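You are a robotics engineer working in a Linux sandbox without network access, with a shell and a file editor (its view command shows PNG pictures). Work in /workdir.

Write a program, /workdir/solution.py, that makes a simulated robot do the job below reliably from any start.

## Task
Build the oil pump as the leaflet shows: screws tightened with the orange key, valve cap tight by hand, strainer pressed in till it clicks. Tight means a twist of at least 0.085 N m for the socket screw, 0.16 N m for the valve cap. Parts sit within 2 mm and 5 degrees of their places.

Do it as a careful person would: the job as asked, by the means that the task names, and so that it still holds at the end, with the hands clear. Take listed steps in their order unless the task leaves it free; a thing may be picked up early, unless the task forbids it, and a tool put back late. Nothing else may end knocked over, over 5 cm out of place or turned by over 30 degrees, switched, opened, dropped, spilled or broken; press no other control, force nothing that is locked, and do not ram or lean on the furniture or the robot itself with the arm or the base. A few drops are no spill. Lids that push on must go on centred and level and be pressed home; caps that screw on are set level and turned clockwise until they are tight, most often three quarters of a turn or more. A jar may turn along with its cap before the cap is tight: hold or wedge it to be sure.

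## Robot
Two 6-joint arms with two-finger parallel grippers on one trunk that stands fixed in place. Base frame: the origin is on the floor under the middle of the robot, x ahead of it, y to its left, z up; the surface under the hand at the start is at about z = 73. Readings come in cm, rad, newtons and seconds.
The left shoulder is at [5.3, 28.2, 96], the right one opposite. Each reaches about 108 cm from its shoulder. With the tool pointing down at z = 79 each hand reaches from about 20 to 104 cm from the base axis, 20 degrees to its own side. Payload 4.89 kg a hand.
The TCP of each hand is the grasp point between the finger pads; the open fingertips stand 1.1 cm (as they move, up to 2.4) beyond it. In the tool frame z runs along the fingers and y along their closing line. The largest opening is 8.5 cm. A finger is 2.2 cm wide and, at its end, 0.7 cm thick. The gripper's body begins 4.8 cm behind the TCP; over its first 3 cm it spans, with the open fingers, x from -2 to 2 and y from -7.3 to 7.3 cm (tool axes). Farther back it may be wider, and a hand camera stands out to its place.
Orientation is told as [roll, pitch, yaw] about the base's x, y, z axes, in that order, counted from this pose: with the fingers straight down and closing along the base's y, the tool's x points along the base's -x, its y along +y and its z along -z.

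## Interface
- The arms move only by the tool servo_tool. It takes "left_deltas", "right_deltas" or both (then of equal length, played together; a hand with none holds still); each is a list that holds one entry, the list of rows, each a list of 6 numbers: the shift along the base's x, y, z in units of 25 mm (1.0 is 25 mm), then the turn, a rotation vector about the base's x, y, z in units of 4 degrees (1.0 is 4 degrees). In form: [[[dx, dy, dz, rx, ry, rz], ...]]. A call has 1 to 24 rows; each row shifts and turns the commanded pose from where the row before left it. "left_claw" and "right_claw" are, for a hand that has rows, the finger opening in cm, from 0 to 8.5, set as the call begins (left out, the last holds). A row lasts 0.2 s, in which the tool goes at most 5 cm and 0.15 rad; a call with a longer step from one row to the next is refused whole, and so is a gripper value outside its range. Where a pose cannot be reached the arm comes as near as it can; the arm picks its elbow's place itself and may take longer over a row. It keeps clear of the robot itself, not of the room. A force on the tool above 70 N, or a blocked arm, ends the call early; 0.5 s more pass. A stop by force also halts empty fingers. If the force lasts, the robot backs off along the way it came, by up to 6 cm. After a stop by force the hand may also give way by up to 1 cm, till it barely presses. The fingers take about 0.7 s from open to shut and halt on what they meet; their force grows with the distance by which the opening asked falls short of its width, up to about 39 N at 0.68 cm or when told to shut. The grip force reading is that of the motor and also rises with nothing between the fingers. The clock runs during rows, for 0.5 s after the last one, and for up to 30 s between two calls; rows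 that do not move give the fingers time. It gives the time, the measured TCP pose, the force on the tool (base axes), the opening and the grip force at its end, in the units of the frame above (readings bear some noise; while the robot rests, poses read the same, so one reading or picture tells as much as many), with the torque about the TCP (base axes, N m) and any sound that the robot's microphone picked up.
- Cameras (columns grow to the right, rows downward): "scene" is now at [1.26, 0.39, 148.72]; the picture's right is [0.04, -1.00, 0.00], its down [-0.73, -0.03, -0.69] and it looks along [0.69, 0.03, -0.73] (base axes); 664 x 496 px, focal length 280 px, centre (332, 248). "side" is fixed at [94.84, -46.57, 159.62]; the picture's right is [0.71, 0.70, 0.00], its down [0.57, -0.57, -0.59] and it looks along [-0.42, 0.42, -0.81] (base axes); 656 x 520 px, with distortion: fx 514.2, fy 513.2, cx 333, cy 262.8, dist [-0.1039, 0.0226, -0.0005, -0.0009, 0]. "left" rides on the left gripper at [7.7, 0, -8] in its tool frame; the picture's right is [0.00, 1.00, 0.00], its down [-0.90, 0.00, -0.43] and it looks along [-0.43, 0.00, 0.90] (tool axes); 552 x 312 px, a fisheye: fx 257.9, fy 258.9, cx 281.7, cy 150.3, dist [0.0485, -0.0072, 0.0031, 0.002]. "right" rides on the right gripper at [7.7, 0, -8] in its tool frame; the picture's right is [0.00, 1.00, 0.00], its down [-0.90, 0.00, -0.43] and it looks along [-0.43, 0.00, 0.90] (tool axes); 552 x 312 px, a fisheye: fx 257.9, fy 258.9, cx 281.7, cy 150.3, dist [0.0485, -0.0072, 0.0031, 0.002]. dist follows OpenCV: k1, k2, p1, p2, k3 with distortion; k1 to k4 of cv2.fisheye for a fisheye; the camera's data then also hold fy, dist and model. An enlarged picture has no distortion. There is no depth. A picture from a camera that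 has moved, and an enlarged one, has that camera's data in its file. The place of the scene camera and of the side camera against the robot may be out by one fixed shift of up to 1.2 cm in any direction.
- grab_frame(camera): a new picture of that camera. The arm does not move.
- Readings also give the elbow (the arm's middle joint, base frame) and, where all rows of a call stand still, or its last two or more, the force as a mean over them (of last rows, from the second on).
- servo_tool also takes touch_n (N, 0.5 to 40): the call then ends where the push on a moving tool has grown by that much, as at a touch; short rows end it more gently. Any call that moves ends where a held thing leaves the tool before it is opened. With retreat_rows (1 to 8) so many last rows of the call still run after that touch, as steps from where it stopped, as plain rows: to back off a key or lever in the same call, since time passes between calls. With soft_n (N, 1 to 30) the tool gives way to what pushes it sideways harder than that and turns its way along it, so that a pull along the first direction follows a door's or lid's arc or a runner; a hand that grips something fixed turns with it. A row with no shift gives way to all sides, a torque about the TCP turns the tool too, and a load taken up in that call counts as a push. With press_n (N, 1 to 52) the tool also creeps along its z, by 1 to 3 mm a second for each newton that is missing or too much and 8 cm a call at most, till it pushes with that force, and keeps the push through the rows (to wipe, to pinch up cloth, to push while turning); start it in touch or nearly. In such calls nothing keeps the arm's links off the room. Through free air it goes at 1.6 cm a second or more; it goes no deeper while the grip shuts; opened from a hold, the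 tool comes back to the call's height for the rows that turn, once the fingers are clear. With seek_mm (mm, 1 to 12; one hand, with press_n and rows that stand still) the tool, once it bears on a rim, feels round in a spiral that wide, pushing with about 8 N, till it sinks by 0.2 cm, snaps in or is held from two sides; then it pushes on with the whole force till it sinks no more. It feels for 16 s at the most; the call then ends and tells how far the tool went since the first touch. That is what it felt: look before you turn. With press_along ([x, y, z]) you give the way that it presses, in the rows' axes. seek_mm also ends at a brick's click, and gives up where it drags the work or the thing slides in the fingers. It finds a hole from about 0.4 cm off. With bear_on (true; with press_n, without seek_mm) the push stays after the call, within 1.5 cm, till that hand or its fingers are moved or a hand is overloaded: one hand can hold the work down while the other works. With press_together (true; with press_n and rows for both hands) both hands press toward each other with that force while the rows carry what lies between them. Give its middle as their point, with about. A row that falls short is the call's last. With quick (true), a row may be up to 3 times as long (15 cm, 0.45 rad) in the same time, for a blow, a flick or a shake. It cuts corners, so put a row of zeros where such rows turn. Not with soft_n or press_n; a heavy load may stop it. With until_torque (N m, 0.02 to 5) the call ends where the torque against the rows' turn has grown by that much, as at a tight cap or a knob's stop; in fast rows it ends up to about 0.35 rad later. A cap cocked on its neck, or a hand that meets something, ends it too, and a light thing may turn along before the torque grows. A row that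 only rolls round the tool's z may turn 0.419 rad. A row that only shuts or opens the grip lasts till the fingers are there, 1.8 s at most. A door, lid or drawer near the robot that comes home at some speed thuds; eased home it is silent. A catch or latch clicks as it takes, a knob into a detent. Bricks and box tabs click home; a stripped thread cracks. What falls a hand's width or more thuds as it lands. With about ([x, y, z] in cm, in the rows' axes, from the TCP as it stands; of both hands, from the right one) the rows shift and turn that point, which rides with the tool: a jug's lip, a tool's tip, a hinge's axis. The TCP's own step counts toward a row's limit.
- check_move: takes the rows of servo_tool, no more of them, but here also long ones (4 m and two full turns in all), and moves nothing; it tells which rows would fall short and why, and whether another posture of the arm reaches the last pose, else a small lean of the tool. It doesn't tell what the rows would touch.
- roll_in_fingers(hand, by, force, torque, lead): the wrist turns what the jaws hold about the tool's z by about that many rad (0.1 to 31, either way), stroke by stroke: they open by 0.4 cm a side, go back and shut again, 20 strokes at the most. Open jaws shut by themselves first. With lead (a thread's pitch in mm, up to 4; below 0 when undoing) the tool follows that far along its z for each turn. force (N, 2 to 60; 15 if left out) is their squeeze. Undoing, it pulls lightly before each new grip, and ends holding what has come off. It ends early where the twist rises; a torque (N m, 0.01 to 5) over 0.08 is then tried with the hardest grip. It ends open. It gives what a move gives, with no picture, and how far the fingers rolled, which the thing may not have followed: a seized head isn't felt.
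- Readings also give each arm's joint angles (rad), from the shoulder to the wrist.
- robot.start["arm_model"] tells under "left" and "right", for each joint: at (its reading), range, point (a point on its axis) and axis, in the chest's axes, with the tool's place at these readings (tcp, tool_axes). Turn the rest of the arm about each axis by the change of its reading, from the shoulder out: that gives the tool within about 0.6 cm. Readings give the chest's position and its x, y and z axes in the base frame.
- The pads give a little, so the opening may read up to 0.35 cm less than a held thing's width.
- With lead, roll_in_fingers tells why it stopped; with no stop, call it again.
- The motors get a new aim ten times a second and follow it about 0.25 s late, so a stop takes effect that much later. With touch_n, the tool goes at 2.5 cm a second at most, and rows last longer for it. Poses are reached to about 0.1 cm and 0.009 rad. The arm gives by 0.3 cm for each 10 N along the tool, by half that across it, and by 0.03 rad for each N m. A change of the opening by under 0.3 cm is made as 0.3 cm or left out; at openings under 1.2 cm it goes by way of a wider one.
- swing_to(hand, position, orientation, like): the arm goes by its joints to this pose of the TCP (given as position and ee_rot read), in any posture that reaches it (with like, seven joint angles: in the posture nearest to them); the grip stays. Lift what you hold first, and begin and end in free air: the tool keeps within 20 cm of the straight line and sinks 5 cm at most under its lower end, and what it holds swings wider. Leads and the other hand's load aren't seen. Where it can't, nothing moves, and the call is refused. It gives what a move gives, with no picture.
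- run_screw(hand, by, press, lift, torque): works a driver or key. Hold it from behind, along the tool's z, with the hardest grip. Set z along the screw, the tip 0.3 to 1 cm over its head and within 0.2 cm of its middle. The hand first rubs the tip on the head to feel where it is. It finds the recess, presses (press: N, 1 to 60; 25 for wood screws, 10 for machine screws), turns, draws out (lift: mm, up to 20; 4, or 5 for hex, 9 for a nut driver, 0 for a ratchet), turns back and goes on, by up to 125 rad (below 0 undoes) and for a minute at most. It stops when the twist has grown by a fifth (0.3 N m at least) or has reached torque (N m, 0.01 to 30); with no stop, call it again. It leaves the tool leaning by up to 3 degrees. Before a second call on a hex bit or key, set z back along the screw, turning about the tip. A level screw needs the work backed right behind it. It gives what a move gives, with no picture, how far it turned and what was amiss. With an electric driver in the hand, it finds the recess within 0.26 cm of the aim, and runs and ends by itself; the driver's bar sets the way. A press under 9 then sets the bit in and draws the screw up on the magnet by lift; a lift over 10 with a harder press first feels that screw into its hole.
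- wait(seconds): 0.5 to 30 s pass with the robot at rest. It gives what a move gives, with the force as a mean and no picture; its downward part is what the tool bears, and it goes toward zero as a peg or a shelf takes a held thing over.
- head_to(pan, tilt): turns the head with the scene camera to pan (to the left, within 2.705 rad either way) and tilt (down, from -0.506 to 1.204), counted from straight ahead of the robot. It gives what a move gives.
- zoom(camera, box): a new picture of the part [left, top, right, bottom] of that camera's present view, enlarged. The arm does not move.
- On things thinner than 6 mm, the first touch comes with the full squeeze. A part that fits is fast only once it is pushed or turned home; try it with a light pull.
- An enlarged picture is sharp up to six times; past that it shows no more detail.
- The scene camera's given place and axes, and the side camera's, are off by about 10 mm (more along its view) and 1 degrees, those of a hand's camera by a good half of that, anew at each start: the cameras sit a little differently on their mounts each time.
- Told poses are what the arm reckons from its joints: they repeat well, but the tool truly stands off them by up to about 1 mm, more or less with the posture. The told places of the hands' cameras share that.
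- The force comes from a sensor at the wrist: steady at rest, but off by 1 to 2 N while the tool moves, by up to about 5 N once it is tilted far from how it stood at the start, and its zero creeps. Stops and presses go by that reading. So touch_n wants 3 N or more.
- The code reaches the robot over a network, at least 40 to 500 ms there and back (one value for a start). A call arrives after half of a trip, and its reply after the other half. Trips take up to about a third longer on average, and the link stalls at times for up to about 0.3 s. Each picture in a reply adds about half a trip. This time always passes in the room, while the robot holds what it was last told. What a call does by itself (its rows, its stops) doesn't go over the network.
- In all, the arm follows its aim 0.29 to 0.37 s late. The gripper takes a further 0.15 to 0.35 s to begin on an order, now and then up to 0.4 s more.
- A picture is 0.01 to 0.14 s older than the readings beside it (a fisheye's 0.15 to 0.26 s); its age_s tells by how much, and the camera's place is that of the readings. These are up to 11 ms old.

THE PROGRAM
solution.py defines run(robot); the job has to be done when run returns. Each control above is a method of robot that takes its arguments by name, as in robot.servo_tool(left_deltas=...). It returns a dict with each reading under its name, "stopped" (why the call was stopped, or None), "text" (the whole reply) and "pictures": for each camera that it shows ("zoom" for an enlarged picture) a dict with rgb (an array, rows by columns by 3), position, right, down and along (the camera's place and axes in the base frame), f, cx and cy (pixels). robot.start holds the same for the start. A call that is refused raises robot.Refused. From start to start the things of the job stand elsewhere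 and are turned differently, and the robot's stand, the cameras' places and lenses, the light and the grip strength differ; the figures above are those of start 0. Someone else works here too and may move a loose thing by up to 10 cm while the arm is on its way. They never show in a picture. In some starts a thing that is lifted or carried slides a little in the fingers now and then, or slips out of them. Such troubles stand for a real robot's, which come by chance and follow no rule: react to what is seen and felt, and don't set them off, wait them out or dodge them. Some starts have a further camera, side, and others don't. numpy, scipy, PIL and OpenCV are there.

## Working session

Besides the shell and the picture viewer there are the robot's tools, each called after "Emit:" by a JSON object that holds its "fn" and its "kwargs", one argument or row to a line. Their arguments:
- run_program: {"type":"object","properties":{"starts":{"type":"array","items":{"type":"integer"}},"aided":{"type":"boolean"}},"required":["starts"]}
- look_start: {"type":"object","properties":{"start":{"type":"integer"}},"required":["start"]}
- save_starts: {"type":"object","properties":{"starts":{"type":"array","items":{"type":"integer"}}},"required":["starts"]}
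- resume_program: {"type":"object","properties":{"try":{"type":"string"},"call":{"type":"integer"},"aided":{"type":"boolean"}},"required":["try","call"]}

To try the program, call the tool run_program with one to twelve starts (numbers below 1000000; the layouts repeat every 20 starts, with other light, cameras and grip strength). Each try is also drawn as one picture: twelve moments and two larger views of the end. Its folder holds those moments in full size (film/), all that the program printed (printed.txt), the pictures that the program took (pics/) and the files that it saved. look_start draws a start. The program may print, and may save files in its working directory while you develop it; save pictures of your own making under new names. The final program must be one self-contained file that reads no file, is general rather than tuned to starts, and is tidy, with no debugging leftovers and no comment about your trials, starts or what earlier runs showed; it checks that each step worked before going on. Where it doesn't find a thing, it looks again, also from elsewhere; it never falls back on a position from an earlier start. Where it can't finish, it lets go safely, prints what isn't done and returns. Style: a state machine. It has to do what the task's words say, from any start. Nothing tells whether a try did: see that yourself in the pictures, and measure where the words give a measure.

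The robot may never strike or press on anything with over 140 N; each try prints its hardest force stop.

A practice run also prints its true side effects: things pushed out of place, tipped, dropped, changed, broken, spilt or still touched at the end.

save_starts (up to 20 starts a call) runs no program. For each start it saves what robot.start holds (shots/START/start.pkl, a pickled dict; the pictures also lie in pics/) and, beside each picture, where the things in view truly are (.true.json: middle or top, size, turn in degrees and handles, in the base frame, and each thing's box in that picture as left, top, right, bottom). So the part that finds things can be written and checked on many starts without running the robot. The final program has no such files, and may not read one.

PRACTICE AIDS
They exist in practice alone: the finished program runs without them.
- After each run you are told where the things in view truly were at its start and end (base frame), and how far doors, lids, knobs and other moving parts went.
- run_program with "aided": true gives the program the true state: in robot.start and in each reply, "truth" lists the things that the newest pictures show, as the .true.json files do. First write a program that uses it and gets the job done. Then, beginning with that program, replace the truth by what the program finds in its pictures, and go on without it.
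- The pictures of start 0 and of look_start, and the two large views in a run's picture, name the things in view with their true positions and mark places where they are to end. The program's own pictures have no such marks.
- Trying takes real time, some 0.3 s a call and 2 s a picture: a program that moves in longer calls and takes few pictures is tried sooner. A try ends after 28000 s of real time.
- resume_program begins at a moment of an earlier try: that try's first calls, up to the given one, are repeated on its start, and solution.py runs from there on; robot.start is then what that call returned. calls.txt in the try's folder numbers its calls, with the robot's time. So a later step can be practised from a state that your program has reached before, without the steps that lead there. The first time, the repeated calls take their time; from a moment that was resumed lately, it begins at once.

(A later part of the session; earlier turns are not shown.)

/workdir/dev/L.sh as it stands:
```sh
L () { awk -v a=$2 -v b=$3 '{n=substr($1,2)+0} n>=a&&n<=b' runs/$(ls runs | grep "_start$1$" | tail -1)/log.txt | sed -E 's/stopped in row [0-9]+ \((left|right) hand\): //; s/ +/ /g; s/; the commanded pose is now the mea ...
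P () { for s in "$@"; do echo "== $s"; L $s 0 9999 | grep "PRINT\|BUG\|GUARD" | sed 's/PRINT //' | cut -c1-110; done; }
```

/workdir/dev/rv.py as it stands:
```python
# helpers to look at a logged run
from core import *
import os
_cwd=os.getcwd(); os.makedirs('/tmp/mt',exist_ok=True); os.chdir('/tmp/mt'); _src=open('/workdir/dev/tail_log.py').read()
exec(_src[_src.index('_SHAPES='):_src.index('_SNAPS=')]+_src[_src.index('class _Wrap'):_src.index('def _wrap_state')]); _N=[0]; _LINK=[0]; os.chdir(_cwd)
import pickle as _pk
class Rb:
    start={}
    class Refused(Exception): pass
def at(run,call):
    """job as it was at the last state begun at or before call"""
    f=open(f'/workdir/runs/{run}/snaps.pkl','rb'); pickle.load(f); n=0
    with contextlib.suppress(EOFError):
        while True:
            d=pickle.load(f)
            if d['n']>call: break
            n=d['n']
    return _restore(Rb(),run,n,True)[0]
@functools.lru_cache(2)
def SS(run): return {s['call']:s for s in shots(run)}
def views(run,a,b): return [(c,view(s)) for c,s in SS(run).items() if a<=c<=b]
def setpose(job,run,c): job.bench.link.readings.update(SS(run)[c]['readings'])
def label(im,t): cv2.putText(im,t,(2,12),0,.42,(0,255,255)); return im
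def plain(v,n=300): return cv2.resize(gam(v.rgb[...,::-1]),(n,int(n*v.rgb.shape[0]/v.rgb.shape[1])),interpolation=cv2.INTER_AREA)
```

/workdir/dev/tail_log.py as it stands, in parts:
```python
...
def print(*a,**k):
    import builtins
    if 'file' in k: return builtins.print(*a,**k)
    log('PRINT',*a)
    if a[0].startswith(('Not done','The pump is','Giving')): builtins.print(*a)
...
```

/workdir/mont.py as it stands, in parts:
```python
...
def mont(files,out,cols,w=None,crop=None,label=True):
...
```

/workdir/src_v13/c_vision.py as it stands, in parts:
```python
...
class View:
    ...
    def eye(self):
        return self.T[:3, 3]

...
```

Emit:
{"fn": "run_program", "kwargs": {
  "starts": [25,34,35,38,28,30,31,39,23,24]
}}

```text
start 25: the program ran to its end; ended at 2354 s after 894 calls; force stops 0; side effects: none; picture: runs/015_start25/film.png
truly, at the start (base frame, cm): oil pump middle [57.0, 13.5, 76.0], turned -90.0 degrees; long-shafted pump gear middle [68.5, 51.2, 77.1], turned 29.0 degrees; short-shafted pump gear middle [63.2, 36.2, 76.0], turned -173.0 degrees; locating pin middle [50.2, -26.5, 74.2], turned -90.0 degrees; locating pin middle [51.1, -20.0, 75.1], turned -5.0 degrees; pump cover middle [70.0, -8.3, 75.0], turned 97.0 degrees; relief plunger middle [56.1, 25.2, 75.2], turned -21.0 degrees; relief spring middle [47.7, 35.8, 74.6], turned -164.0 degrees; socket screw middle [52.2, -14.0, 74.3], turned -49.0 degrees; socket screw middle [59.3, -18.6, 74.3], turned 150.0 degrees; socket screw middle [56.4, -27.1, 73.4], turned -98.0 degrees; valve cap middle [70.4, 42.6, 75.2], turned -143.0 degrees; oil strainer middle [56.2, 53.2, 75.0], turned -8.0 degrees; t-handled hex key middle [64.6, -17.9, 79.0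], turned -94.0 degrees; pump gear parts board middle [61.0, 39.0, 74.0], turned -90.0 degrees; pump cover parts board middle [61.0, -10.7, 75.4], turned -94.0 degrees
truly, at the end (base frame, cm): oil pump middle [57.0, 13.5, 76.0], turned -90.0 degrees; long-shafted pump gear middle [57.0, 15.0, 78.2], turned -11.0 degrees; short-shafted pump gear middle [57.0, 12.0, 77.1], turned 101.0 degrees; locating pin middle [58.9, 9.9, 77.8], turned -27.0 degrees; locating pin middle [58.9, 17.1, 77.8], turned 76.0 degrees; pump cover middle [57.0, 13.5, 78.2], turned -90.0 degrees; relief plunger middle [57.0, 19.9, 78.0], turned -27.0 degrees; relief spring middle [57.0, 19.9, 78.8], turned 174.0 degrees; socket screw middle [55.1, 9.7, 78.0], turned -16.0 degrees; socket screw middle [55.1, 17.3, 78.0], turned -50.0 degrees; socket screw middle [59.2, 13.5, 78.0], turned -14.0 degrees; valve cap middle [57.0, 19.9, 79.5], turned -126.0 degrees; oil strainer middle [57.0, 6.9, 79.4], turned -57.0 degrees; yellow test lead middle [60.3, -33.0, 73.3]; t-handled hex key middle [64.5, -17.5, 79.0], turned -94.0 degrees; blue test lead middle [60.3, -39.0, 73.3]
The pump is built.

start 34: the program ran to its end; ended at 2766 s after 965 calls; force stops 0; side effects: none; picture: runs/015_start34/film.png
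truly, at the start (base frame, cm): oil pump middle [69.6, 3.1, 76.0], turned 13.0 degrees; long-shafted pump gear middle [68.6, 30.6, 77.1], turned 111.0 degrees; short-shafted pump gear middle [64.2, 14.6, 75.1], turned -121.0 degrees; locating pin middle [57.6, -27.4, 74.2], turned 109.0 degrees; locating pin middle [69.4, -31.4, 75.1], turned 174.0 degrees; pump cover middle [80.0, -18.3, 75.0], turned 17.0 degrees; relief plunger middle [68.0, 22.7, 76.1], turned -16.0 degrees; relief spring middle [70.4, 14.8, 74.6], turned -166.0 degrees; socket screw middle [71.1, -18.7, 74.3], turned -130.0 degrees; socket screw middle [69.6, -25.4, 74.3], turned 102.0 degrees; socket screw middle [72.1, -29.1, 74.3], turned -48.0 degrees; valve cap middle [84.4, 29.9, 74.5], turned 89.0 degrees; oil strainer middle [73.5, 41.5, 75.9], turned -19.0 degrees; pump gear parts board middle [69.5, 30.5, 74.0], turned -86.0 degrees; t-handled hex key middle [75.0, -29.0, 79.0], turned -90.0 degrees; pump cover parts board middle [71.0, -22.0, 75.4], turned -90.0 degrees
truly, at the end (base frame, cm): oil pump middle [69.6, 3.1, 76.0], turned 12.0 degrees; long-shafted pump gear middle [68.1, 2.8, 78.2], turned 85.0 degrees; short-shafted pump gear middle [71.0, 3.4, 77.1], turned -112.0 degrees; locating pin middle [72.7, 5.7, 77.8], turned 126.0 degrees; locating pin middle [65.6, 4.2, 77.8], turned -170.0 degrees; pump cover middle [69.6, 3.1, 78.2], turned 13.0 degrees; relief plunger middle [63.4, 1.7, 78.0], turned -32.0 degrees; relief spring middle [63.4, 1.7, 78.8], turned -172.0 degrees; socket screw middle [69.1, 5.2, 78.0], turned -50.0 degrees; socket screw middle [66.3, 0.4, 78.0], turned 45.0 degrees; socket screw middle [73.7, 2.1, 78.0], turned -50.0 degrees; valve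 cap middle [63.3, 1.7, 79.5], turned 15.0 degrees; oil strainer middle [76.0, 4.5, 79.4], turned -43.0 degrees; t-handled hex key middle [75.4, -28.6, 79.0], turned -90.0 degrees; pump gear parts board middle [69.5, 30.5, 74.0], turned -86.0 degrees; yellow test lead middle [70.3, -43.0, 73.3]
The pump is built.

start 35: the program ran to its end; ended at 2743 s after 1314 calls; force stops 0; side effects: op key is still touched; picture: runs/015_start35/film.png
truly, at the start (base frame, cm): oil pump middle [67.0, -1.5, 76.0], turned -90.0 degrees; long-shafted pump gear middle [57.7, 17.6, 76.2], turned 86.0 degrees; short-shafted pump gear middle [75.0, 33.2, 76.0], turned 70.0 degrees; locating pin middle [76.7, -40.8, 74.2], turned -63.0 degrees; locating pin middle [68.9, -18.8, 75.1], turned 172.0 degrees; pump cover middle [79.7, -21.4, 75.0], turned 38.0 degrees; relief plunger middle [68.4, 22.5, 76.1], turned 44.0 degrees; relief spring middle [84.1, 20.1, 74.6], turned -99.0 degrees; socket screw middle [70.5, -23.4, 74.3], turned 12.0 degrees; socket screw middle [61.1, -31.8, 74.3], turned -24.0 degrees; socket screw middle [60.7, -37.0, 74.3], turned -106.0 degrees; valve cap middle [76.2, 22.4, 75.2], turned -63.0 degrees; oil strainer middle [82.2, 27.5, 75.9], turned -169.0 degrees; t-handled hex key middle [75.0, -34.0, 79.0], turned -90.0 degrees; pump cover parts board middle [71.0, -27.0, 75.4], turned -90.0 degrees; yellow test lead middle [70.3, -48.0, 73.3]
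truly, at the end (base frame, cm): oil pump middle [67.0, -1.4, 76.0], turned -90.0 degrees; long-shafted pump gear middle [67.0, 0.1, 78.2], turned 68.0 degrees; short-shafted pump gear middle [67.0, -3.0, 77.1], turned -12.0 degrees; locating pin middle [68.9, -5.1, 77.8], turned -125.0 degrees; locating pin middle [68.9, 2.1, 77.8], turned -106.0 degrees; pump cover middle [67.0, -1.4, 78.2], turned -90.0 degrees; relief plunger middle [68.4, 22.5, 76.1], turned 44.0 degrees; relief spring middle [84.1, 20.1, 74.6], turned -99.0 degrees; socket screw middle [65.1, 2.4, 78.0], turned -58.0 degrees; socket screw middle [65.1, -5.2, 78.0], turned -7.0 degrees; socket screw middle [69.2, -1.4, 78.5], turned -150.0 degrees; valve cap middle [76.2, 22.4, 75.2], turned -63.0 degrees; oil strainer middle [82.2, 27.5, 75.9], turned -169.0 degrees; pump gear parts board middle [71.0, 24.0, 74.0], turned -90.0 degrees; pump cover parts board middle [71.0, -27.0, 75.4], turned -90.0 degrees; yellow test lead middle [70.3, -48.0, 73.3]
Giving up: no key is to be seen
Not done: screw 3 tight, key back in its post, plunger, spring, valve cap, strainer

start 38: the program ran to its end; ended at 2052 s after 862 calls; force stops 0; side effects: none; picture: runs/015_start38/film.png
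truly, at the start (base frame, cm): oil pump middle [59.8, 4.1, 76.0], turned 33.0 degrees; long-shafted pump gear middle [55.6, 34.7, 77.1], turned -13.0 degrees; short-shafted pump gear middle [52.9, 21.8, 75.1], turned -83.0 degrees; locating pin middle [53.3, -35.3, 74.2], turned -84.0 degrees; locating pin middle [63.9, -12.5, 75.1], turned -101.0 degrees; pump cover middle [74.3, -19.3, 75.1], turned -148.0 degrees; relief plunger middle [56.3, 43.1, 75.2], turned 154.0 degrees; relief spring middle [74.2, 14.1, 74.6], turned 82.0 degrees; socket screw middle [50.6, -21.3, 73.4], turned 126.0 degrees; socket screw middle [56.7, -29.0, 74.3], turned -7.0 degrees; socket screw middle [56.3, -31.9, 74.3], turned -4.0 degrees; valve cap middle [77.3, 32.4, 75.2], turned 17.0 degrees; oil strainer middle [67.1, 38.5, 75.9], turned -169.0 degrees; t-handled hex key middle [70.0, -29.0, 79.0], turned -90.0 degrees; pump gear parts board middle [66.0, 29.0, 74.0], turned -90.0 degrees; pump cover parts board middle [66.0, -22.0, 75.4], turned -90.0 degrees
truly, at the end (base frame, cm): oil pump middle [59.8, 4.1, 76.0], turned 33.0 degrees; long-shafted pump gear middle [58.5, 3.3, 78.2], turned -28.0 degrees; short-shafted pump gear middle [61.1, 4.9, 77.1], turned -30.0 degrees; locating pin middle [61.8, 7.7, 77.8], turned -46.0 degrees; locating pin middle [55.7, 3.7, 77.8], turned -84.0 degrees; pump cover middle [59.8, 4.1, 78.2], turned 33.0 degrees; relief plunger middle [54.4, 0.6, 78.0], turned 109.0 degrees; relief spring middle [54.4, 0.6, 78.8], turned 66.0 degrees; socket screw middle [57.6, 0.4, 78.0], turned -4.0 degrees; socket screw middle [64.0, 4.6, 78.0], turned -14.0 degrees; socket screw middle [58.6, 5.9, 78.0], turned 11.0 degrees; valve cap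 middle [54.4, 0.6, 79.5], turned -8.0 degrees; oil strainer middle [65.3, 7.7, 79.4], turned 163.0 degrees; t-handled hex key middle [70.3, -29.2, 79.0], turned 91.0 degrees; pump gear parts board middle [66.0, 29.0, 74.0], turned -90.0 degrees; yellow test lead middle [65.3, -43.0, 73.3]
The pump is built.

start 28: the program ran to its end; ended at 2054 s after 797 calls; force stops 0; side effects: none; picture: runs/015_start28/film.png
truly, at the start (base frame, cm): oil pump middle [65.8, 0.4, 76.0], turned 86.0 degrees; long-shafted pump gear middle [69.4, 38.7, 76.2], turned 165.0 degrees; short-shafted pump gear middle [76.7, 17.6, 76.0], turned -52.0 degrees; locating pin middle [65.3, -26.1, 75.1], turned -8.0 degrees; locating pin middle [67.9, -41.5, 74.2], turned -154.0 degrees; pump cover middle [73.7, -23.2, 75.3], turned -161.0 degrees; relief plunger middle [60.8, 12.1, 76.1], turned -29.0 degrees; relief spring middle [84.1, 19.1, 74.6], turned 98.0 degrees; socket screw middle [57.4, -22.4, 73.4], turned 61.0 degrees; socket screw middle [65.2, -31.4, 74.3], turned 106.0 degrees; socket screw middle [61.1, -36.4, 74.3], turned 79.0 degrees; valve cap middle [70.8, 21.6, 75.2], turned 116.0 degrees; oil strainer middle [82.6, 28.8, 75.9], turned -154.0 degrees; t-handled hex key middle [75.0, -34.0, 79.0], turned -90.0 degrees; pump cover parts board middle [71.0, -27.0, 75.4], turned -90.0 degrees; pump gear parts board middle [71.0, 24.0, 74.0], turned -90.0 degrees
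truly, at the end (base frame, cm): oil pump middle [65.7, 0.4, 76.0], turned 85.0 degrees; long-shafted pump gear middle [65.6, -1.1, 78.2], turned 133.0 degrees; short-shafted pump gear middle [65.9, 1.9, 77.1], turned -126.0 degrees; locating pin middle [63.6, -3.0, 77.8], turned 21.0 degrees; locating pin middle [64.2, 4.2, 77.8], turned -56.0 degrees; pump cover middle [65.8, 0.4, 78.2], turned 85.0 degrees; relief plunger middle [65.2, -6.0, 78.0], turned -47.0 degrees; relief spring middle [65.3, -6.0, 78.8], turned 73.0 degrees; socket screw middle [67.9, 4.0, 78.0], turned -44.0 degrees; socket screw middle [63.5, 0.6, 78.0], turned -23.0 degrees; socket screw middle [67.3, -3.5, 78.0], turned -29.0 degrees; valve cap middle [65.2, -6.0, 79.5], turned 129.0 degrees; oil strainer middle [66.3, 7.0, 79.4], turned -177.0 degrees; t-handled hex key middle [74.9, -34.1, 79.0], turned -90.0 degrees; pump gear parts board middle [71.0, 24.0, 74.0], turned -90.0 degrees; pump cover parts board middle [71.0, -27.1, 75.4], turned -90.0 degrees
The pump is built.

start 30: the program ran to its end; ended at 2712 s after 1183 calls; force stops 0; side effects: none; picture: runs/015_start30/film.png
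truly, at the start (base frame, cm): oil pump middle [56.2, 3.6, 76.0], turned -112.0 degrees; long-shafted pump gear middle [53.5, 30.5, 76.2], turned -22.0 degrees; short-shafted pump gear middle [55.0, 40.5, 76.0], turned -17.0 degrees; locating pin middle [56.5, -31.4, 75.1], turned 73.0 degrees; locating pin middle [73.2, -7.2, 74.2], turned 51.0 degrees; pump cover middle [71.0, -19.3, 75.3], turned 171.0 degrees; relief plunger middle [77.7, 25.4, 76.1], turned 58.0 degrees; relief spring middle [71.9, 28.1, 75.5], turned -135.0 degrees; socket screw middle [56.4, -19.6, 74.3], turned 36.0 degrees; socket screw middle [55.8, -25.9, 74.3], turned 33.0 degrees; socket screw middle [63.6, -32.8, 74.3], turned 82.0 degrees; valve cap middle [75.8, 33.0, 75.2], turned 103.0 degrees; oil strainer middle [71.9, 39.2, 75.9], turned 76.0 degrees; t-handled hex key middle [70.0, -29.0, 79.0], turned -90.0 degrees; pump cover parts board middle [66.0, -22.0, 75.4], turned -90.0 degrees; pump gear parts board middle [66.7, 29.0, 74.0], turned -86.0 degrees
truly, at the end (base frame, cm): oil pump middle [56.2, 3.6, 76.0], turned -112.0 degrees; long-shafted pump gear middle [56.7, 5.0, 78.2], turned -52.0 degrees; short-shafted pump gear middle [55.6, 2.2, 77.1], turned -152.0 degrees; locating pin middle [59.3, 6.3, 77.8], turned 144.0 degrees; locating pin middle [56.6, -0.4, 77.8], turned 109.0 degrees; pump cover middle [56.2, 3.6, 78.2], turned -112.0 degrees; relief plunger middle [58.5, 9.6, 78.0], turned 42.0 degrees; relief spring middle [58.5, 9.6, 78.8], turned -150.0 degrees; socket screw middle [53.0, 0.8, 78.0], turned -18.0 degrees; socket screw middle [55.8, 7.9, 78.0], turned -53.0 degrees; socket screw middle [58.2, 2.8, 78.0], turned -3.0 degrees; valve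 cap middle [58.5, 9.6, 79.5], turned 113.0 degrees; oil strainer middle [53.7, -2.5, 79.4], turned 2.0 degrees; t-handled hex key middle [70.1, -29.1, 79.0], turned 90.0 degrees; yellow test lead middle [65.3, -43.0, 73.3]; pump gear parts board middle [66.7, 29.0, 74.0], turned -86.0 degrees
The pump is built.

start 31: the program ran to its end; ended at 2219 s after 939 calls; force stops 0; side effects: none; picture: runs/015_start31/film.png
truly, at the start (base frame, cm): oil pump middle [66.9, 9.4, 76.0], turned 71.0 degrees; long-shafted pump gear middle [73.9, 37.7, 77.1], turned 173.0 degrees; short-shafted pump gear middle [84.6, 26.4, 76.0], turned 12.0 degrees; locating pin middle [67.1, -7.5, 75.1], turned 153.0 degrees; locating pin middle [74.9, -18.6, 75.1], turned 48.0 degrees; pump cover middle [80.7, -7.0, 75.2], turned 17.0 degrees; relief plunger middle [72.7, 45.5, 76.1], turned 21.0 degrees; relief spring middle [64.8, 42.6, 75.5], turned -144.0 degrees; socket screw middle [73.3, -12.7, 74.3], turned 80.0 degrees; socket screw middle [76.9, -24.7, 74.3], turned -39.0 degrees; socket screw middle [62.9, -30.1, 73.4], turned 93.0 degrees; valve cap middle [86.1, 40.4, 75.2], turned -15.0 degrees; oil strainer middle [85.2, 48.1, 75.9], turned 174.0 degrees; t-handled hex key middle [82.1, -23.1, 79.0], turned -86.0 degrees; pump cover parts board middle [77.6, -16.4, 75.4], turned -86.0 degrees; yellow test lead middle [75.3, -38.0, 73.3]
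truly, at the end (base frame, cm): oil pump middle [66.9, 9.4, 76.0], turned 71.0 degrees; long-shafted pump gear middle [66.4, 8.0, 78.2], turned 132.0 degrees; short-shafted pump gear middle [67.4, 10.8, 77.1], turned 67.0 degrees; locating pin middle [63.9, 6.6, 77.8], turned -165.0 degrees; locating pin middle [66.2, 13.4, 77.8], turned 121.0 degrees; pump cover middle [66.9, 9.4, 78.2], turned 71.0 degrees; relief plunger middle [64.9, 3.3, 78.0], turned -21.0 degrees; relief spring middle [64.9, 3.3, 78.8], turned 172.0 degrees; socket screw middle [69.9, 12.4, 78.0], turned 20.0 degrees; socket screw middle [67.5, 5.2, 78.0], turned -70.0 degrees; socket screw middle [64.8, 10.1, 78.0], turned -41.0 degrees; valve cap middle [64.8, 3.3, 79.5], turned -12.0 degrees; oil strainer middle [69.0, 15.7, 79.4], turned 155.0 degrees
The pump is built.

start 39: the program ran to its end; ended at 2542 s after 939 calls; force stops 0; side effects: none; picture: runs/015_start39/film.png
truly, at the start (base frame, cm): oil pump middle [61.1, -9.6, 76.0], turned -22.0 degrees; long-shafted pump gear middle [49.7, 15.5, 77.1], turned -69.0 degrees; short-shafted pump gear middle [47.6, 31.7, 76.0], turned -46.0 degrees; locating pin middle [50.4, -30.8, 75.1], turned 38.0 degrees; locating pin middle [50.9, -20.8, 75.1], turned 48.0 degrees; pump cover middle [62.7, -26.2, 75.3], turned -170.0 degrees; relief plunger middle [74.2, 19.7, 75.2], turned 166.0 degrees; relief spring middle [68.6, 5.5, 74.6], turned 131.0 degrees; socket screw middle [48.1, -33.4, 73.9], turned 159.0 degrees; socket screw middle [59.0, -37.8, 74.3], turned -74.0 degrees; socket screw middle [57.0, -42.5, 74.3], turned -15.0 degrees; valve cap middle [71.8, 15.7, 75.2], turned -34.0 degrees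; oil strainer middle [67.3, 29.1, 75.9], turned -3.0 degrees; t-handled hex key middle [65.0, -39.0, 79.0], turned -90.0 degrees; yellow test lead middle [60.3, -53.0, 73.3]; pump cover parts board middle [61.0, -32.0, 75.4], turned -90.0 degrees
truly, at the end (base frame, cm): oil pump middle [61.1, -9.6, 76.0], turned -23.0 degrees; long-shafted pump gear middle [59.7, -9.0, 78.2], turned -61.0 degrees; short-shafted pump gear middle [62.5, -10.2, 77.1], turned -77.0 degrees; locating pin middle [65.2, -9.2, 77.8], turned 18.0 degrees; locating pin middle [58.5, -6.4, 77.8], turned 33.0 degrees; pump cover middle [61.1, -9.6, 78.2], turned -23.0 degrees; relief plunger middle [55.2, -7.1, 78.0], turned 139.0 degrees; relief spring middle [55.2, -7.1, 78.8], turned 115.0 degrees; socket screw middle [61.9, -7.5, 78.0], turned 158.0 degrees; socket screw middle [56.9, -9.8, 78.0], turned -6.0 degrees; socket screw middle [63.9, -12.8, 78.0], turned -40.0 degrees; valve cap middle [55.2, -7.1, 79.5], turned -52.0 degrees; oil strainer middle [67.2, -12.1, 79.4], turned -32.0 degrees; t-handled hex key middle [65.4, -38.5, 79.0], turned 90.0 degrees; pump gear parts board middle [60.1, 21.3, 74.0], turned -86.0 degrees; pump cover parts board middle [61.4, -31.5, 75.4], turned -90.0 degrees
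The pump is built.

start 23: the program ran to its end; ended at 4281 s after 1509 calls; force stops 2, the hardest at 70 N; side effects: op key is still touched; picture: runs/015_start23/film.png
truly, at the start (base frame, cm): oil pump middle [66.2, 3.3, 76.0], turned -7.0 degrees; long-shafted pump gear middle [83.0, 20.6, 77.1], turned 180.0 degrees; short-shafted pump gear middle [61.8, 15.2, 76.0], turned -44.0 degrees; locating pin middle [63.1, -27.4, 75.1], turned 31.0 degrees; locating pin middle [72.0, -35.7, 75.1], turned 138.0 degrees; pump cover middle [78.3, -13.2, 74.9], turned -174.0 degrees; relief plunger middle [79.6, 14.7, 76.1], turned -20.0 degrees; relief spring middle [60.7, 33.0, 75.5], turned 11.0 degrees; socket screw middle [68.8, -20.6, 74.3], turned 46.0 degrees; socket screw middle [70.5, -27.3, 74.3], turned -20.0 degrees; socket screw middle [61.2, -40.8, 73.4], turned -127.0 degrees; valve cap middle [84.4, 29.7, 74.8], turned 94.0 degrees; oil strainer middle [75.7, 34.9, 75.9], turned -152.0 degrees; t-handled hex key middle [77.1, -30.8, 79.0], turned -87.0 degrees; yellow test lead middle [70.3, -48.0, 73.3]; blue test lead middle [70.3, -54.0, 73.3]
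truly, at the end (base frame, cm): oil pump middle [66.2, 3.3, 76.0], turned -7.0 degrees; long-shafted pump gear middle [64.7, 3.5, 78.2], turned 167.0 degrees; short-shafted pump gear middle [67.7, 3.1, 77.1], turned -57.0 degrees; locating pin middle [70.0, 4.7, 77.8], turned 26.0 degrees; locating pin middle [62.9, 5.6, 77.8], turned 139.0 degrees; pump cover middle [66.2, 3.3, 78.2], turned -7.0 degrees; relief plunger middle [79.6, 14.7, 76.1], turned -20.0 degrees; relief spring middle [60.7, 33.0, 75.5], turned 11.0 degrees; socket screw middle [66.5, 5.5, 78.5], turned 27.0 degrees; socket screw middle [62.2, 1.9, 78.0], turned 23.0 degrees; socket screw middle [69.1, 5.0, 78.8], turned 172.0 degrees; valve cap middle [84.4, 29.7, 74.8], turned 94.0 degrees; oil strainer middle [75.7, 34.9, 75.9], turned -152.0 degrees; t-handled hex key middle [38.4, 26.2, 101.7], turned -119.0 degrees; pump gear parts board middle [71.2, 24.3, 74.0], turned -89.0 degrees; yellow test lead middle [70.3, -48.0, 73.3]
Giving up: the right arm was stopped: stopped in row 20 (right hand): the held thing left the tool; the commanded pose is now the measured one
Giving up: the part cannot be made out in the hand
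Not done: screw 2 tight, screw 3 tight, plunger, spring, valve cap, strainer, key back in its post

start 24: the program ran to its end; ended at 2408 s after 1143 calls; force stops 0; side effects: none; picture: runs/015_start24/film.png
truly, at the start (base frame, cm): oil pump middle [63.1, 7.1, 76.0], turned -169.0 degrees; long-shafted pump gear middle [79.4, 38.5, 77.1], turned -158.0 degrees; short-shafted pump gear middle [66.5, 48.2, 75.1], turned 15.0 degrees; locating pin middle [57.9, -16.5, 74.2], turned 108.0 degrees; locating pin middle [77.9, -2.7, 74.2], turned -90.0 degrees; pump cover middle [60.3, -9.6, 74.8], turned -9.0 degrees; relief plunger middle [76.9, 48.9, 73.5], turned 154.0 degrees; relief spring middle [73.4, 47.8, 73.5], turned 0.0 degrees; socket screw middle [68.5, -15.2, 74.3], turned -12.0 degrees; socket screw middle [65.3, -19.8, 74.3], turned 17.0 degrees; socket screw middle [70.8, -24.6, 74.3], turned -148.0 degrees; valve cap middle [79.4, 28.2, 75.2], turned 18.0 degrees; oil strainer middle [69.2, 32.7, 75.9], turned 104.0 degrees; t-handled hex key middle [75.0, -24.0, 79.0], turned -90.0 degrees; pump cover parts board middle [71.0, -17.0, 75.4], turned -90.0 degrees; pump gear parts board middle [68.4, 33.3, 74.0], turned -89.0 degrees
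truly, at the end (base frame, cm): oil pump middle [63.1, 7.1, 76.0], turned -169.0 degrees; long-shafted pump gear middle [64.5, 7.4, 78.2], turned -173.0 degrees; short-shafted pump gear middle [61.6, 6.8, 77.1], turned -3.0 degrees; locating pin middle [59.9, 4.6, 77.8], turned 110.0 degrees; locating pin middle [67.0, 6.0, 77.8], turned -88.0 degrees; pump cover middle [63.0, 7.1, 78.2], turned -168.0 degrees; relief plunger middle [69.3, 8.4, 78.0], turned -51.0 degrees; relief spring middle [69.3, 8.4, 78.8], turned 99.0 degrees; socket screw middle [59.0, 8.2, 78.0], turned -62.0 degrees; socket screw middle [63.5, 5.0, 78.0], turned -9.0 degrees; socket screw middle [66.4, 9.7, 78.0], turned 58.0 degrees; valve cap middle [69.4, 8.4, 79.5], turned 16.0 degrees; oil strainer middle [56.6, 5.8, 79.4], turned 135.0 degrees; pump gear parts board middle [68.4, 33.3, 74.0], turned -89.0 degrees; t-handled hex key middle [75.0, -24.0, 79.0], turned -90.0 degrees; yellow test lead middle [70.3, -38.0, 73.3]
The pump is built.
```

```bash
cd /workdir; . dev/L.sh; P 25 34 35 38 28 30 31 39 23 24
```

```text
== 25
[211 415] cover: the part cannot be made out in the hand
[388 748] screw 2: the right arm fell short
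[399 779] screw 2: the right arm fell short
[410 809] screw 2: the right arm fell short
[440 883] screw 2: the right arm fell short
[579 1364] screw 2 tight: the screw did not turn on: the bit has found no recess
[813 2127] valve cap: the part is no longer where it was
[894 2354] The pump is built.
== 34
[132 271] short gear: the part is not at its place
[965 2765] The pump is built.
== 35
[298 610] screw 2: the left arm fell short
[353 734] screw 3: the left arm fell short
[361 751] screw 3: the left arm fell short
[373 778] screw 3: the part leaves the other hand no room
[461 980] screw 1 tight: the right arm was stopped: the held thing left the tool
[551 1242] screw 1 tight: the right arm was stopped: the held thing left the tool
[717 1864] screw 2 tight: the screw did not turn on: the bit has found no recess
[745 2010] screw 3 tight: the screw did not turn on: the bit has found no recess
[787 2114] screw 3 tight: the right arm was stopped: the held thing left the tool
[851 2257] screw 3 tight: the right arm was stopped: the held thing left the tool
[1007 2418] screw 3 tight: no key is to be seen
[1160 2577] screw 3 tight: no key is to be seen
[1313 2738] screw 3 tight: no key is to be seen
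[1313 2738] Giving up: no key is to be seen
[1314 2743] Not done: screw 3 tight, key back in its post, plunger, spring, valve cap, strainer
== 38
[196 298] short gear: the part is not at its place
[302 476] cover: the right arm was stopped: the held thing left the tool
[448 760] screw 2: the right arm fell short
[458 786] screw 2: the right arm fell short
[468 812] screw 2: the right arm fell short
[600 1078] screw 1 tight: the load has slipped from the right hand
[862 2052] The pump is built.
== 28
[243 412] screw 1: the part leaves the other hand no room
[407 738] screw 3: the part cannot be made out in the hand
[521 1115] screw 1 tight: the screw did not turn on: the bit has found no recess
[549 1264] screw 2 tight: the screw did not turn on: the bit has found no recess
[797 2054] The pump is built.
== 30
[101 175] short gear: the left arm was stopped: the held thing left the tool
[262 437] screw 1: the part is no longer where it was
[349 606] screw 2: the left arm was stopped: the held thing left the tool
[628 1313] screw 2 tight: the screw did not turn on: 
[634 1331] screw 2 tight: the right arm was stopped: the held thing left the tool
[687 1438] screw 2 tight: the right arm was stopped: the held thing left the tool
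[1060 2486] strainer: the left arm was stopped: the held thing left the tool
[1116 2593] strainer: no click was heard
[1183 2712] The pump is built.
== 31
[69 110] long gear: the pump is not where it was
[150 242] short gear: the part is not at its place
[208 331] pin 1: the right arm was stopped: the held thing left the tool
[395 640] screw 2: the part is no longer where it was
[600 1204] screw 2 tight: the screw did not turn on: the bit has found no recess
[685 1481] screw 2 tight: the right arm was stopped: the held thing left the tool
[789 1860] screw 3 tight: the screw did not turn on: 
[939 2219] The pump is built.
== 39
[65 132] long gear: the part is no longer where it was
[383 784] screw 3: the hands cannot meet
[543 1462] screw 3 tight: the screw did not turn on: the bit has found no recess
[546 1471] screw 3 tight: the right arm was stopped: the held thing left the tool
[656 1882] key back in its post: the right arm was stopped: the held thing left the tool
[665 1896] key back in its post: the part is not at its place
[691 1937] key back in its post: the fingers shut to 1.83 cm instead of 1.60 cm
[707 1967] key back in its post: the fingers shut to 1.83 cm instead of 1.60 cm
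[723 1998] key back in its post: the fingers shut to 1.83 cm instead of 1.60 cm
[760 2086] key back in its post: the left arm was stopped: the held thing left the tool
[939 2542] The pump is built.
== 23
[298 626] screw 2: the pump is not where it was
[309 649] screw 2: the pump is not where it was
[319 669] screw 2: the pump is not where it was
[329 690] screw 2: the pump is not where it was
[339 711] screw 2: the pump is not where it was
[349 731] screw 2: the pump is not where it was
[359 752] screw 2: the pump is not where it was
[369 772] screw 2: the pump is not where it was
[379 793] screw 2: the pump is not where it was
[389 813] screw 2: the pump is not where it was
[399 834] screw 2: the pump is not where it was
[409 854] screw 2: the pump is not where it was
[410 857] screw 2: the left arm was stopped: the held thing left the tool
[685 1389] screw 3: the load has slipped from the left hand
[710 1439] screw 1 tight: the right arm was stopped: the held thing left the tool
[755 1587] screw 1 tight: the screw did not turn on: the bit has found no recess
[774 1676] screw 1 tight: the screw did not turn on: the bit has found no recess
[777 1687] screw 1 tight: the right arm was stopped: the held thing left the tool
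[864 1945] screw 1 tight: the right arm was stopped: the held thing left the tool
[979 2353] screw 2 tight: the screw did not turn on: the bit has found no recess
[998 2459] screw 2 tight: the screw did not turn on: the bit has found no recess
[1004 2477] screw 2 tight: the right arm was stopped: the held thing left the tool
[1066 2667] screw 2 tight: the screw did not turn on: the bit has found no recess
[1085 2772] screw 2 tight: the screw did not turn on: the bit has found no recess
[1105 2879] screw 2 tight: the screw did not turn on: the bit has found no recess
[1125 2987] screw 2 tight: the screw did not turn on: the bit has found no recess
[1157 3127] screw 2 tight: the screw did not turn on: the bit has found no recess
[1189 3267] screw 2 tight: the screw did not turn on: the bit has found no recess
[1209 3375] screw 2 tight: the screw did not turn on: the bit has found no recess
[1283 3608] screw 2 tight: the screw did not turn on: the bit has found no recess
[1302 3713] screw 2 tight: the screw did not turn on: the bit has found no recess
[1322 3797] screw 2 tight: the screw did not turn on: the bit has found no recess
[1325 3807] screw 2 tight: the right arm was stopped: the held thing left the tool
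[1381 3940] screw 2 tight: the right arm was stopped: the held thing left the tool
[1381 3940] Giving up: the right arm was stopped: the held thing left the tool
[1421 4023] key back in its post: the part cannot be made out in the hand
[1430 4045] key back in its post: the part cannot be made out in the hand
[1439 4068] key back in its post: the part cannot be made out in the hand
[1442 4084] key back in its post: the left arm fell short
[1444 4092] key back in its post: the left arm fell short
[1452 4108] key back in its post: the part cannot be made out in the hand
[1455 4123] key back in its post: the left arm was stopped: the force on the tool passed its limit at 70 N (th
[1463 4144] key back in its post: the part cannot be made out in the hand
[1472 4166] key back in its post: the part cannot be made out in the hand
[1475 4180] key back in its post: the left arm was stopped: the force on the tool passed its limit at 70 N (th
[1483 4201] key back in its post: the part cannot be made out in the hand
[1492 4224] key back in its post: the part cannot be made out in the hand
[1495 4238] key back in its post: the left arm fell short
[1497 4247] key back in its post: the left arm fell short
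[1505 4262] key back in its post: the part cannot be made out in the hand
[1505 4262] Giving up: the part cannot be made out in the hand
[1509 4281] Not done: screw 2 tight, screw 3 tight, plunger, spring, valve cap, strainer, key back in its post
== 24
[211 336] cover: the part cannot be made out in the hand
[255 411] cover: the right arm was stopped: the held thing left the tool
[411 679] screw 3: the fingers shut to 0.44 cm instead of 1.56 cm
[602 1223] screw 1 tight: the screw did not turn on: 
[631 1345] screw 2 tight: the screw did not turn on: the bit has found no recess
[748 1816] plunger: the left arm was stopped: the held thing left the tool
[1094 2349] strainer: the part is no longer where it was
[1143 2408] The pump is built.
```

View /workdir/runs/015_start35/film.png

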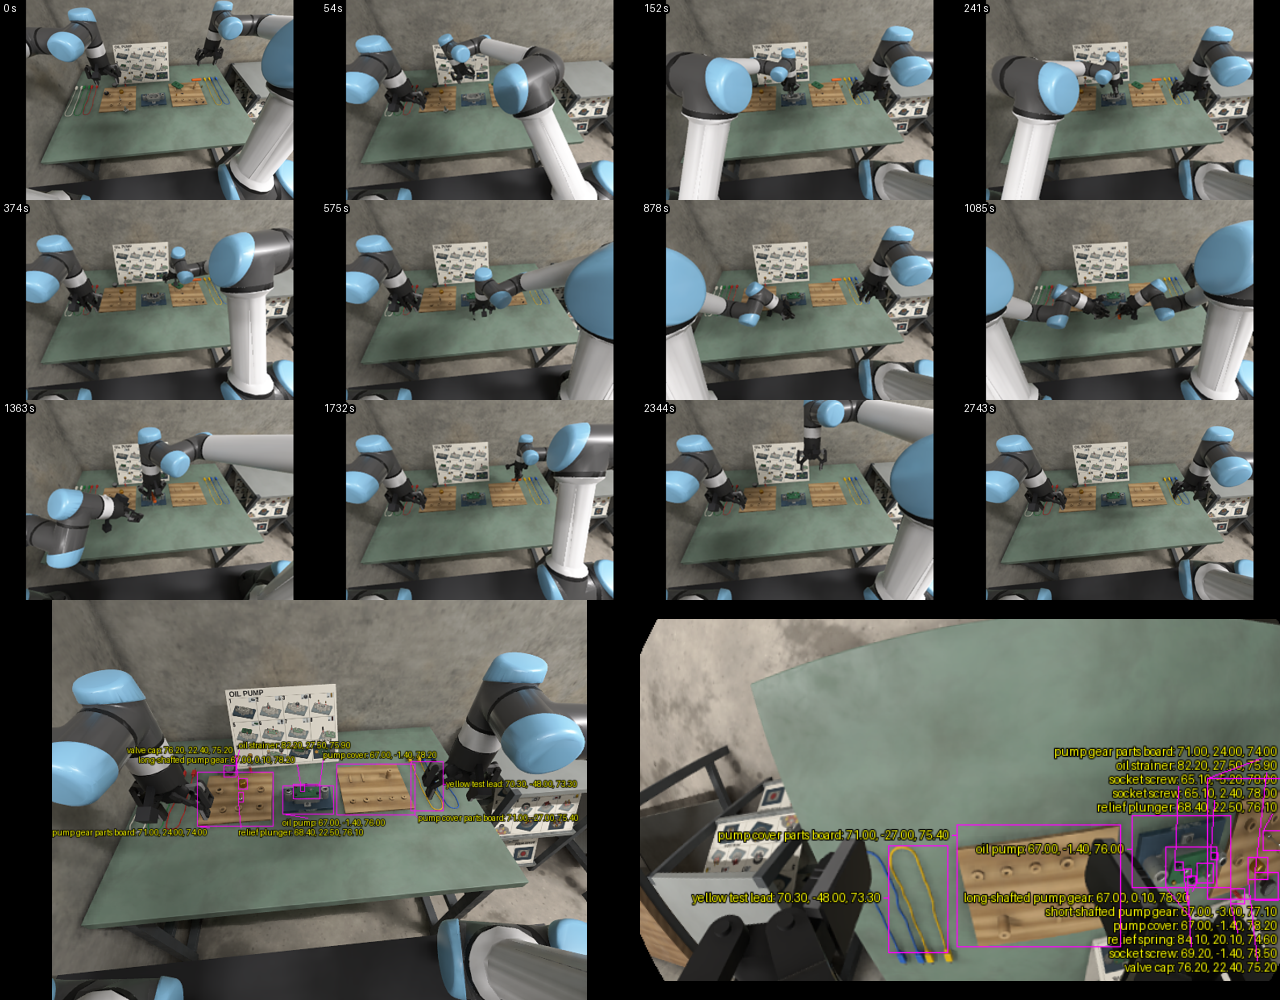

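```bash
cd /workdir; . dev/L.sh; W=170 L 35 812 862
```

```text
[815 2158] < servo l {'touch_n': 3} [33.1, -1.84, 75.79] [-0.2, 0.0, 0.6] touch
[816 2159] < servo l {'touch_n': 3} [33.15, -1.85, 75.79] [0.1, 0.3, 0.6] touch
[817 2161] close_on left 0.53 T [-5.69 0. 2.16] [ 1. -0. -0.]
[818 2164] ## screw 3 tight HAND_OVER l cpu 188
[826 2186] sight_load 1.17 [ 0.23 -0.08 0.11] 0deg
[831 2199] close_on right 1.60 T [-0.12 -0. 9.86] [ 0. 0. -1.]
[834 2208] ## screw 3 tight MEASURE r cpu 193
[844 2234] sight_load 0.97 [-0.05 -0. 0.05] 0deg 0.97 [0.02 0. 0.04] 0deg
[844 2234] measure [-0.13 -0. 9.9 ] [-0. 0. -1.]
[844 2234] ## screw 3 tight OFFER r cpu 196
[846 2240] look_at_base True [ 0.01 -0.01]
[847 2240] look_at_load inf [0. 0. 0.] 0deg
[847 2240] ## screw 3 tight MEASURE r cpu 197
[851 2257] < servo r [45.04, -0.7, 100.96] [2.7, -2.3, -0.4] heard: thud / the held thing left the tool
[851 2257] PRINT screw 3 tight: the right arm was stopped: the held thing left the tool
[851 2257] ## screw 3 tight RECOVER r cpu 198
[852 2258] < wait r [45.04, -0.69, 100.96] [2.5, -2.1, -0.7] heard: thud
[853 2260] ## screw 3 tight FIND cpu 198
```

```bash
cd /workdir; . dev/L.sh; W=170 L 35 862 1010 | head -30; W=170 L 35 735 812; cd dev; cat > t59.py <<'E'
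from rv import *
run='015_start35'
vs=views(run,845,880)
print([(c,v.eye.round()) for c,v in vs])
mont([label(plain(v,330),str(c)) for c,v in vs[:15]],'/workdir/v/a.png',5)
E
python3 t59.py
```

```text
[867 2272] spot key []
[879 2283] spot key []
[892 2298] spot key []
[905 2312] spot key []
[918 2326] spot key []
[931 2338] spot key []
[943 2350] spot key []
[955 2361] spot key []
[968 2376] spot key []
[981 2390] spot key []
[994 2404] spot key []
[1007 2418] spot key []
[1007 2418] PRINT screw 3 tight: no key is to be seen
[1007 2418] ## screw 3 tight RECOVER cpu 208
[1008 2423] ## screw 3 tight FIND cpu 208
[735 1942] < run_s r [65.33, -5.08, 89.5] [1.9, -2.2, 0.5] turned: 6.807 / stopped: the twist has grown
[736 1944] ## screw 3 tight OFFER r cpu 177
[738 1947] look_at_base True [-0.04 0.05]
[739 1947] look_at_load 0.03 [0. 0. 0.] 0deg
[741 1951] look_at_base True [-0.03 -0.01]
[742 1951] look_at_load 0.03 [0. 0. 0.] 0deg
[743 1953] ## screw 3 tight FIT r cpu 178
[744 2008] < run_s r [69.68, -1.54, 90.66] [2.1, -2.5, 4.9] turned: 0.0 / stopped: the bit has found no recess
[745 2010] PRINT screw 3 tight: the screw did not turn on: the bit has found no recess
[745 2010] ## screw 3 tight RECOVER r cpu 178
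[746 2012] ## screw 3 tight MEASURE r cpu 178
[755 2038] sight_load 1.00 [-0.46 -0. 0.97] 2deg 0.99 [-0.25 -0. 0.99] 2deg
[755 2038] measure [-0.45 0. 11.85] [ 0.06 -0. -1. ]
[755 2038] ## key back in its post OFFER r cpu 181
[757 2047] look_at_base True [ 0.03 -0.04]
[758 2047] look_at_load 0.00 [0. 0. 0.] 0deg
[760 2051] look_at_base True [-0.01 0. ]
[761 2051] look_at_load 0.01 [0. 0. 0.] 0deg
[762 2054] ## key back in its post FIT r cpu 182
[764 2065] < servo r {'touch_n': 4} [75.05, -34.22, 85.78] [2.3, -2.2, 0.3] touch
[765 2067] < servo r {'touch_n': 4} [75.06, -34.22, 85.78] [2.5, -1.9, 0.8] touch
[765 2067] sinks True [-0.01 -0.01 0.02]
[767 2071] ## key back in its post CHECK cpu 182
[768 2071] look_at_base False [0. 0.]
[769 2071] inspect 1 1.18 [-0.01 0.01 -0.19]
[769 2071] ## screw 3 tight FIND cpu 182
[776 2083] examine key 19 1.07 [ 75.08 -34.16 79. ] ax[-0. 0. 1.] 0
[776 2083] ## screw 3 tight PICK cpu 183
[776 2083] choose_grip right TOP w 1.60 open 2.80 lean 0 worth 0.00
[782 2098] close_on right 1.56 T [ 0.05 -0. 9.8 ] [ 0. 0. -1.]
[783 2101] ## screw 3 tight MEASURE r cpu 183
[787 2114] < servo r [45.04, -0.74, 100.84] [3.5, -1.8, 0.6] heard: thud / the held thing left the tool
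[787 2114] PRINT screw 3 tight: the right arm was stopped: the held thing left the tool
[787 2114] ## screw 3 tight RECOVER r cpu 184
[789 2118] ## screw 3 tight FIND cpu 184
[803 2130] spot key ['0.93']
[809 2142] examine key 20 0.97 [34.26 -1.89 73.8 ] ax[-0.48 0.88 0. ] 19
[809 2142] ## screw 3 tight PICK cpu 187
[809 2142] choose_grip left FLANK w 0.54 open 1.74 lean 26 worth 1.48
[(846, array([ 63.,  -5., 100.])), (847, array([ 63.,  -5., 100.])), (850, array([ 29.,  16., 103.])), (857, array([ 45.,  -4., 116.])), (858, array([ 45.,  -4., 116.])), (859, array([ 45.,  -4., 116.])), (860, array([ 45.,  -4., 116.])), (861, array([ 45.,  -4., 116.])), (863, array([ 29.,   6., 116.])), (864, array([ 29.,   6., 116.])), (865, array([ 29.,   6., 116.])), (866, array([ 29.,   6., 116.])), (867, array([ 29.,   6., 116.])), (869, array([ 51.,  -5., 116.])), (870, array([ 51.,  -5., 116.])), (871, array([ 51.,  -5., 116.])), (872, array([ 51.,  -5., 116.])), (873, array([ 51.,  -5., 116.])), (875, array([ 35.,   5., 116.])), (876, array([ 35.,   5., 116.])), (877, array([ 35.,   5., 116.])), (878, array([ 35.,   5., 116.])), (879, array([ 35.,   5., 116.]))]
```

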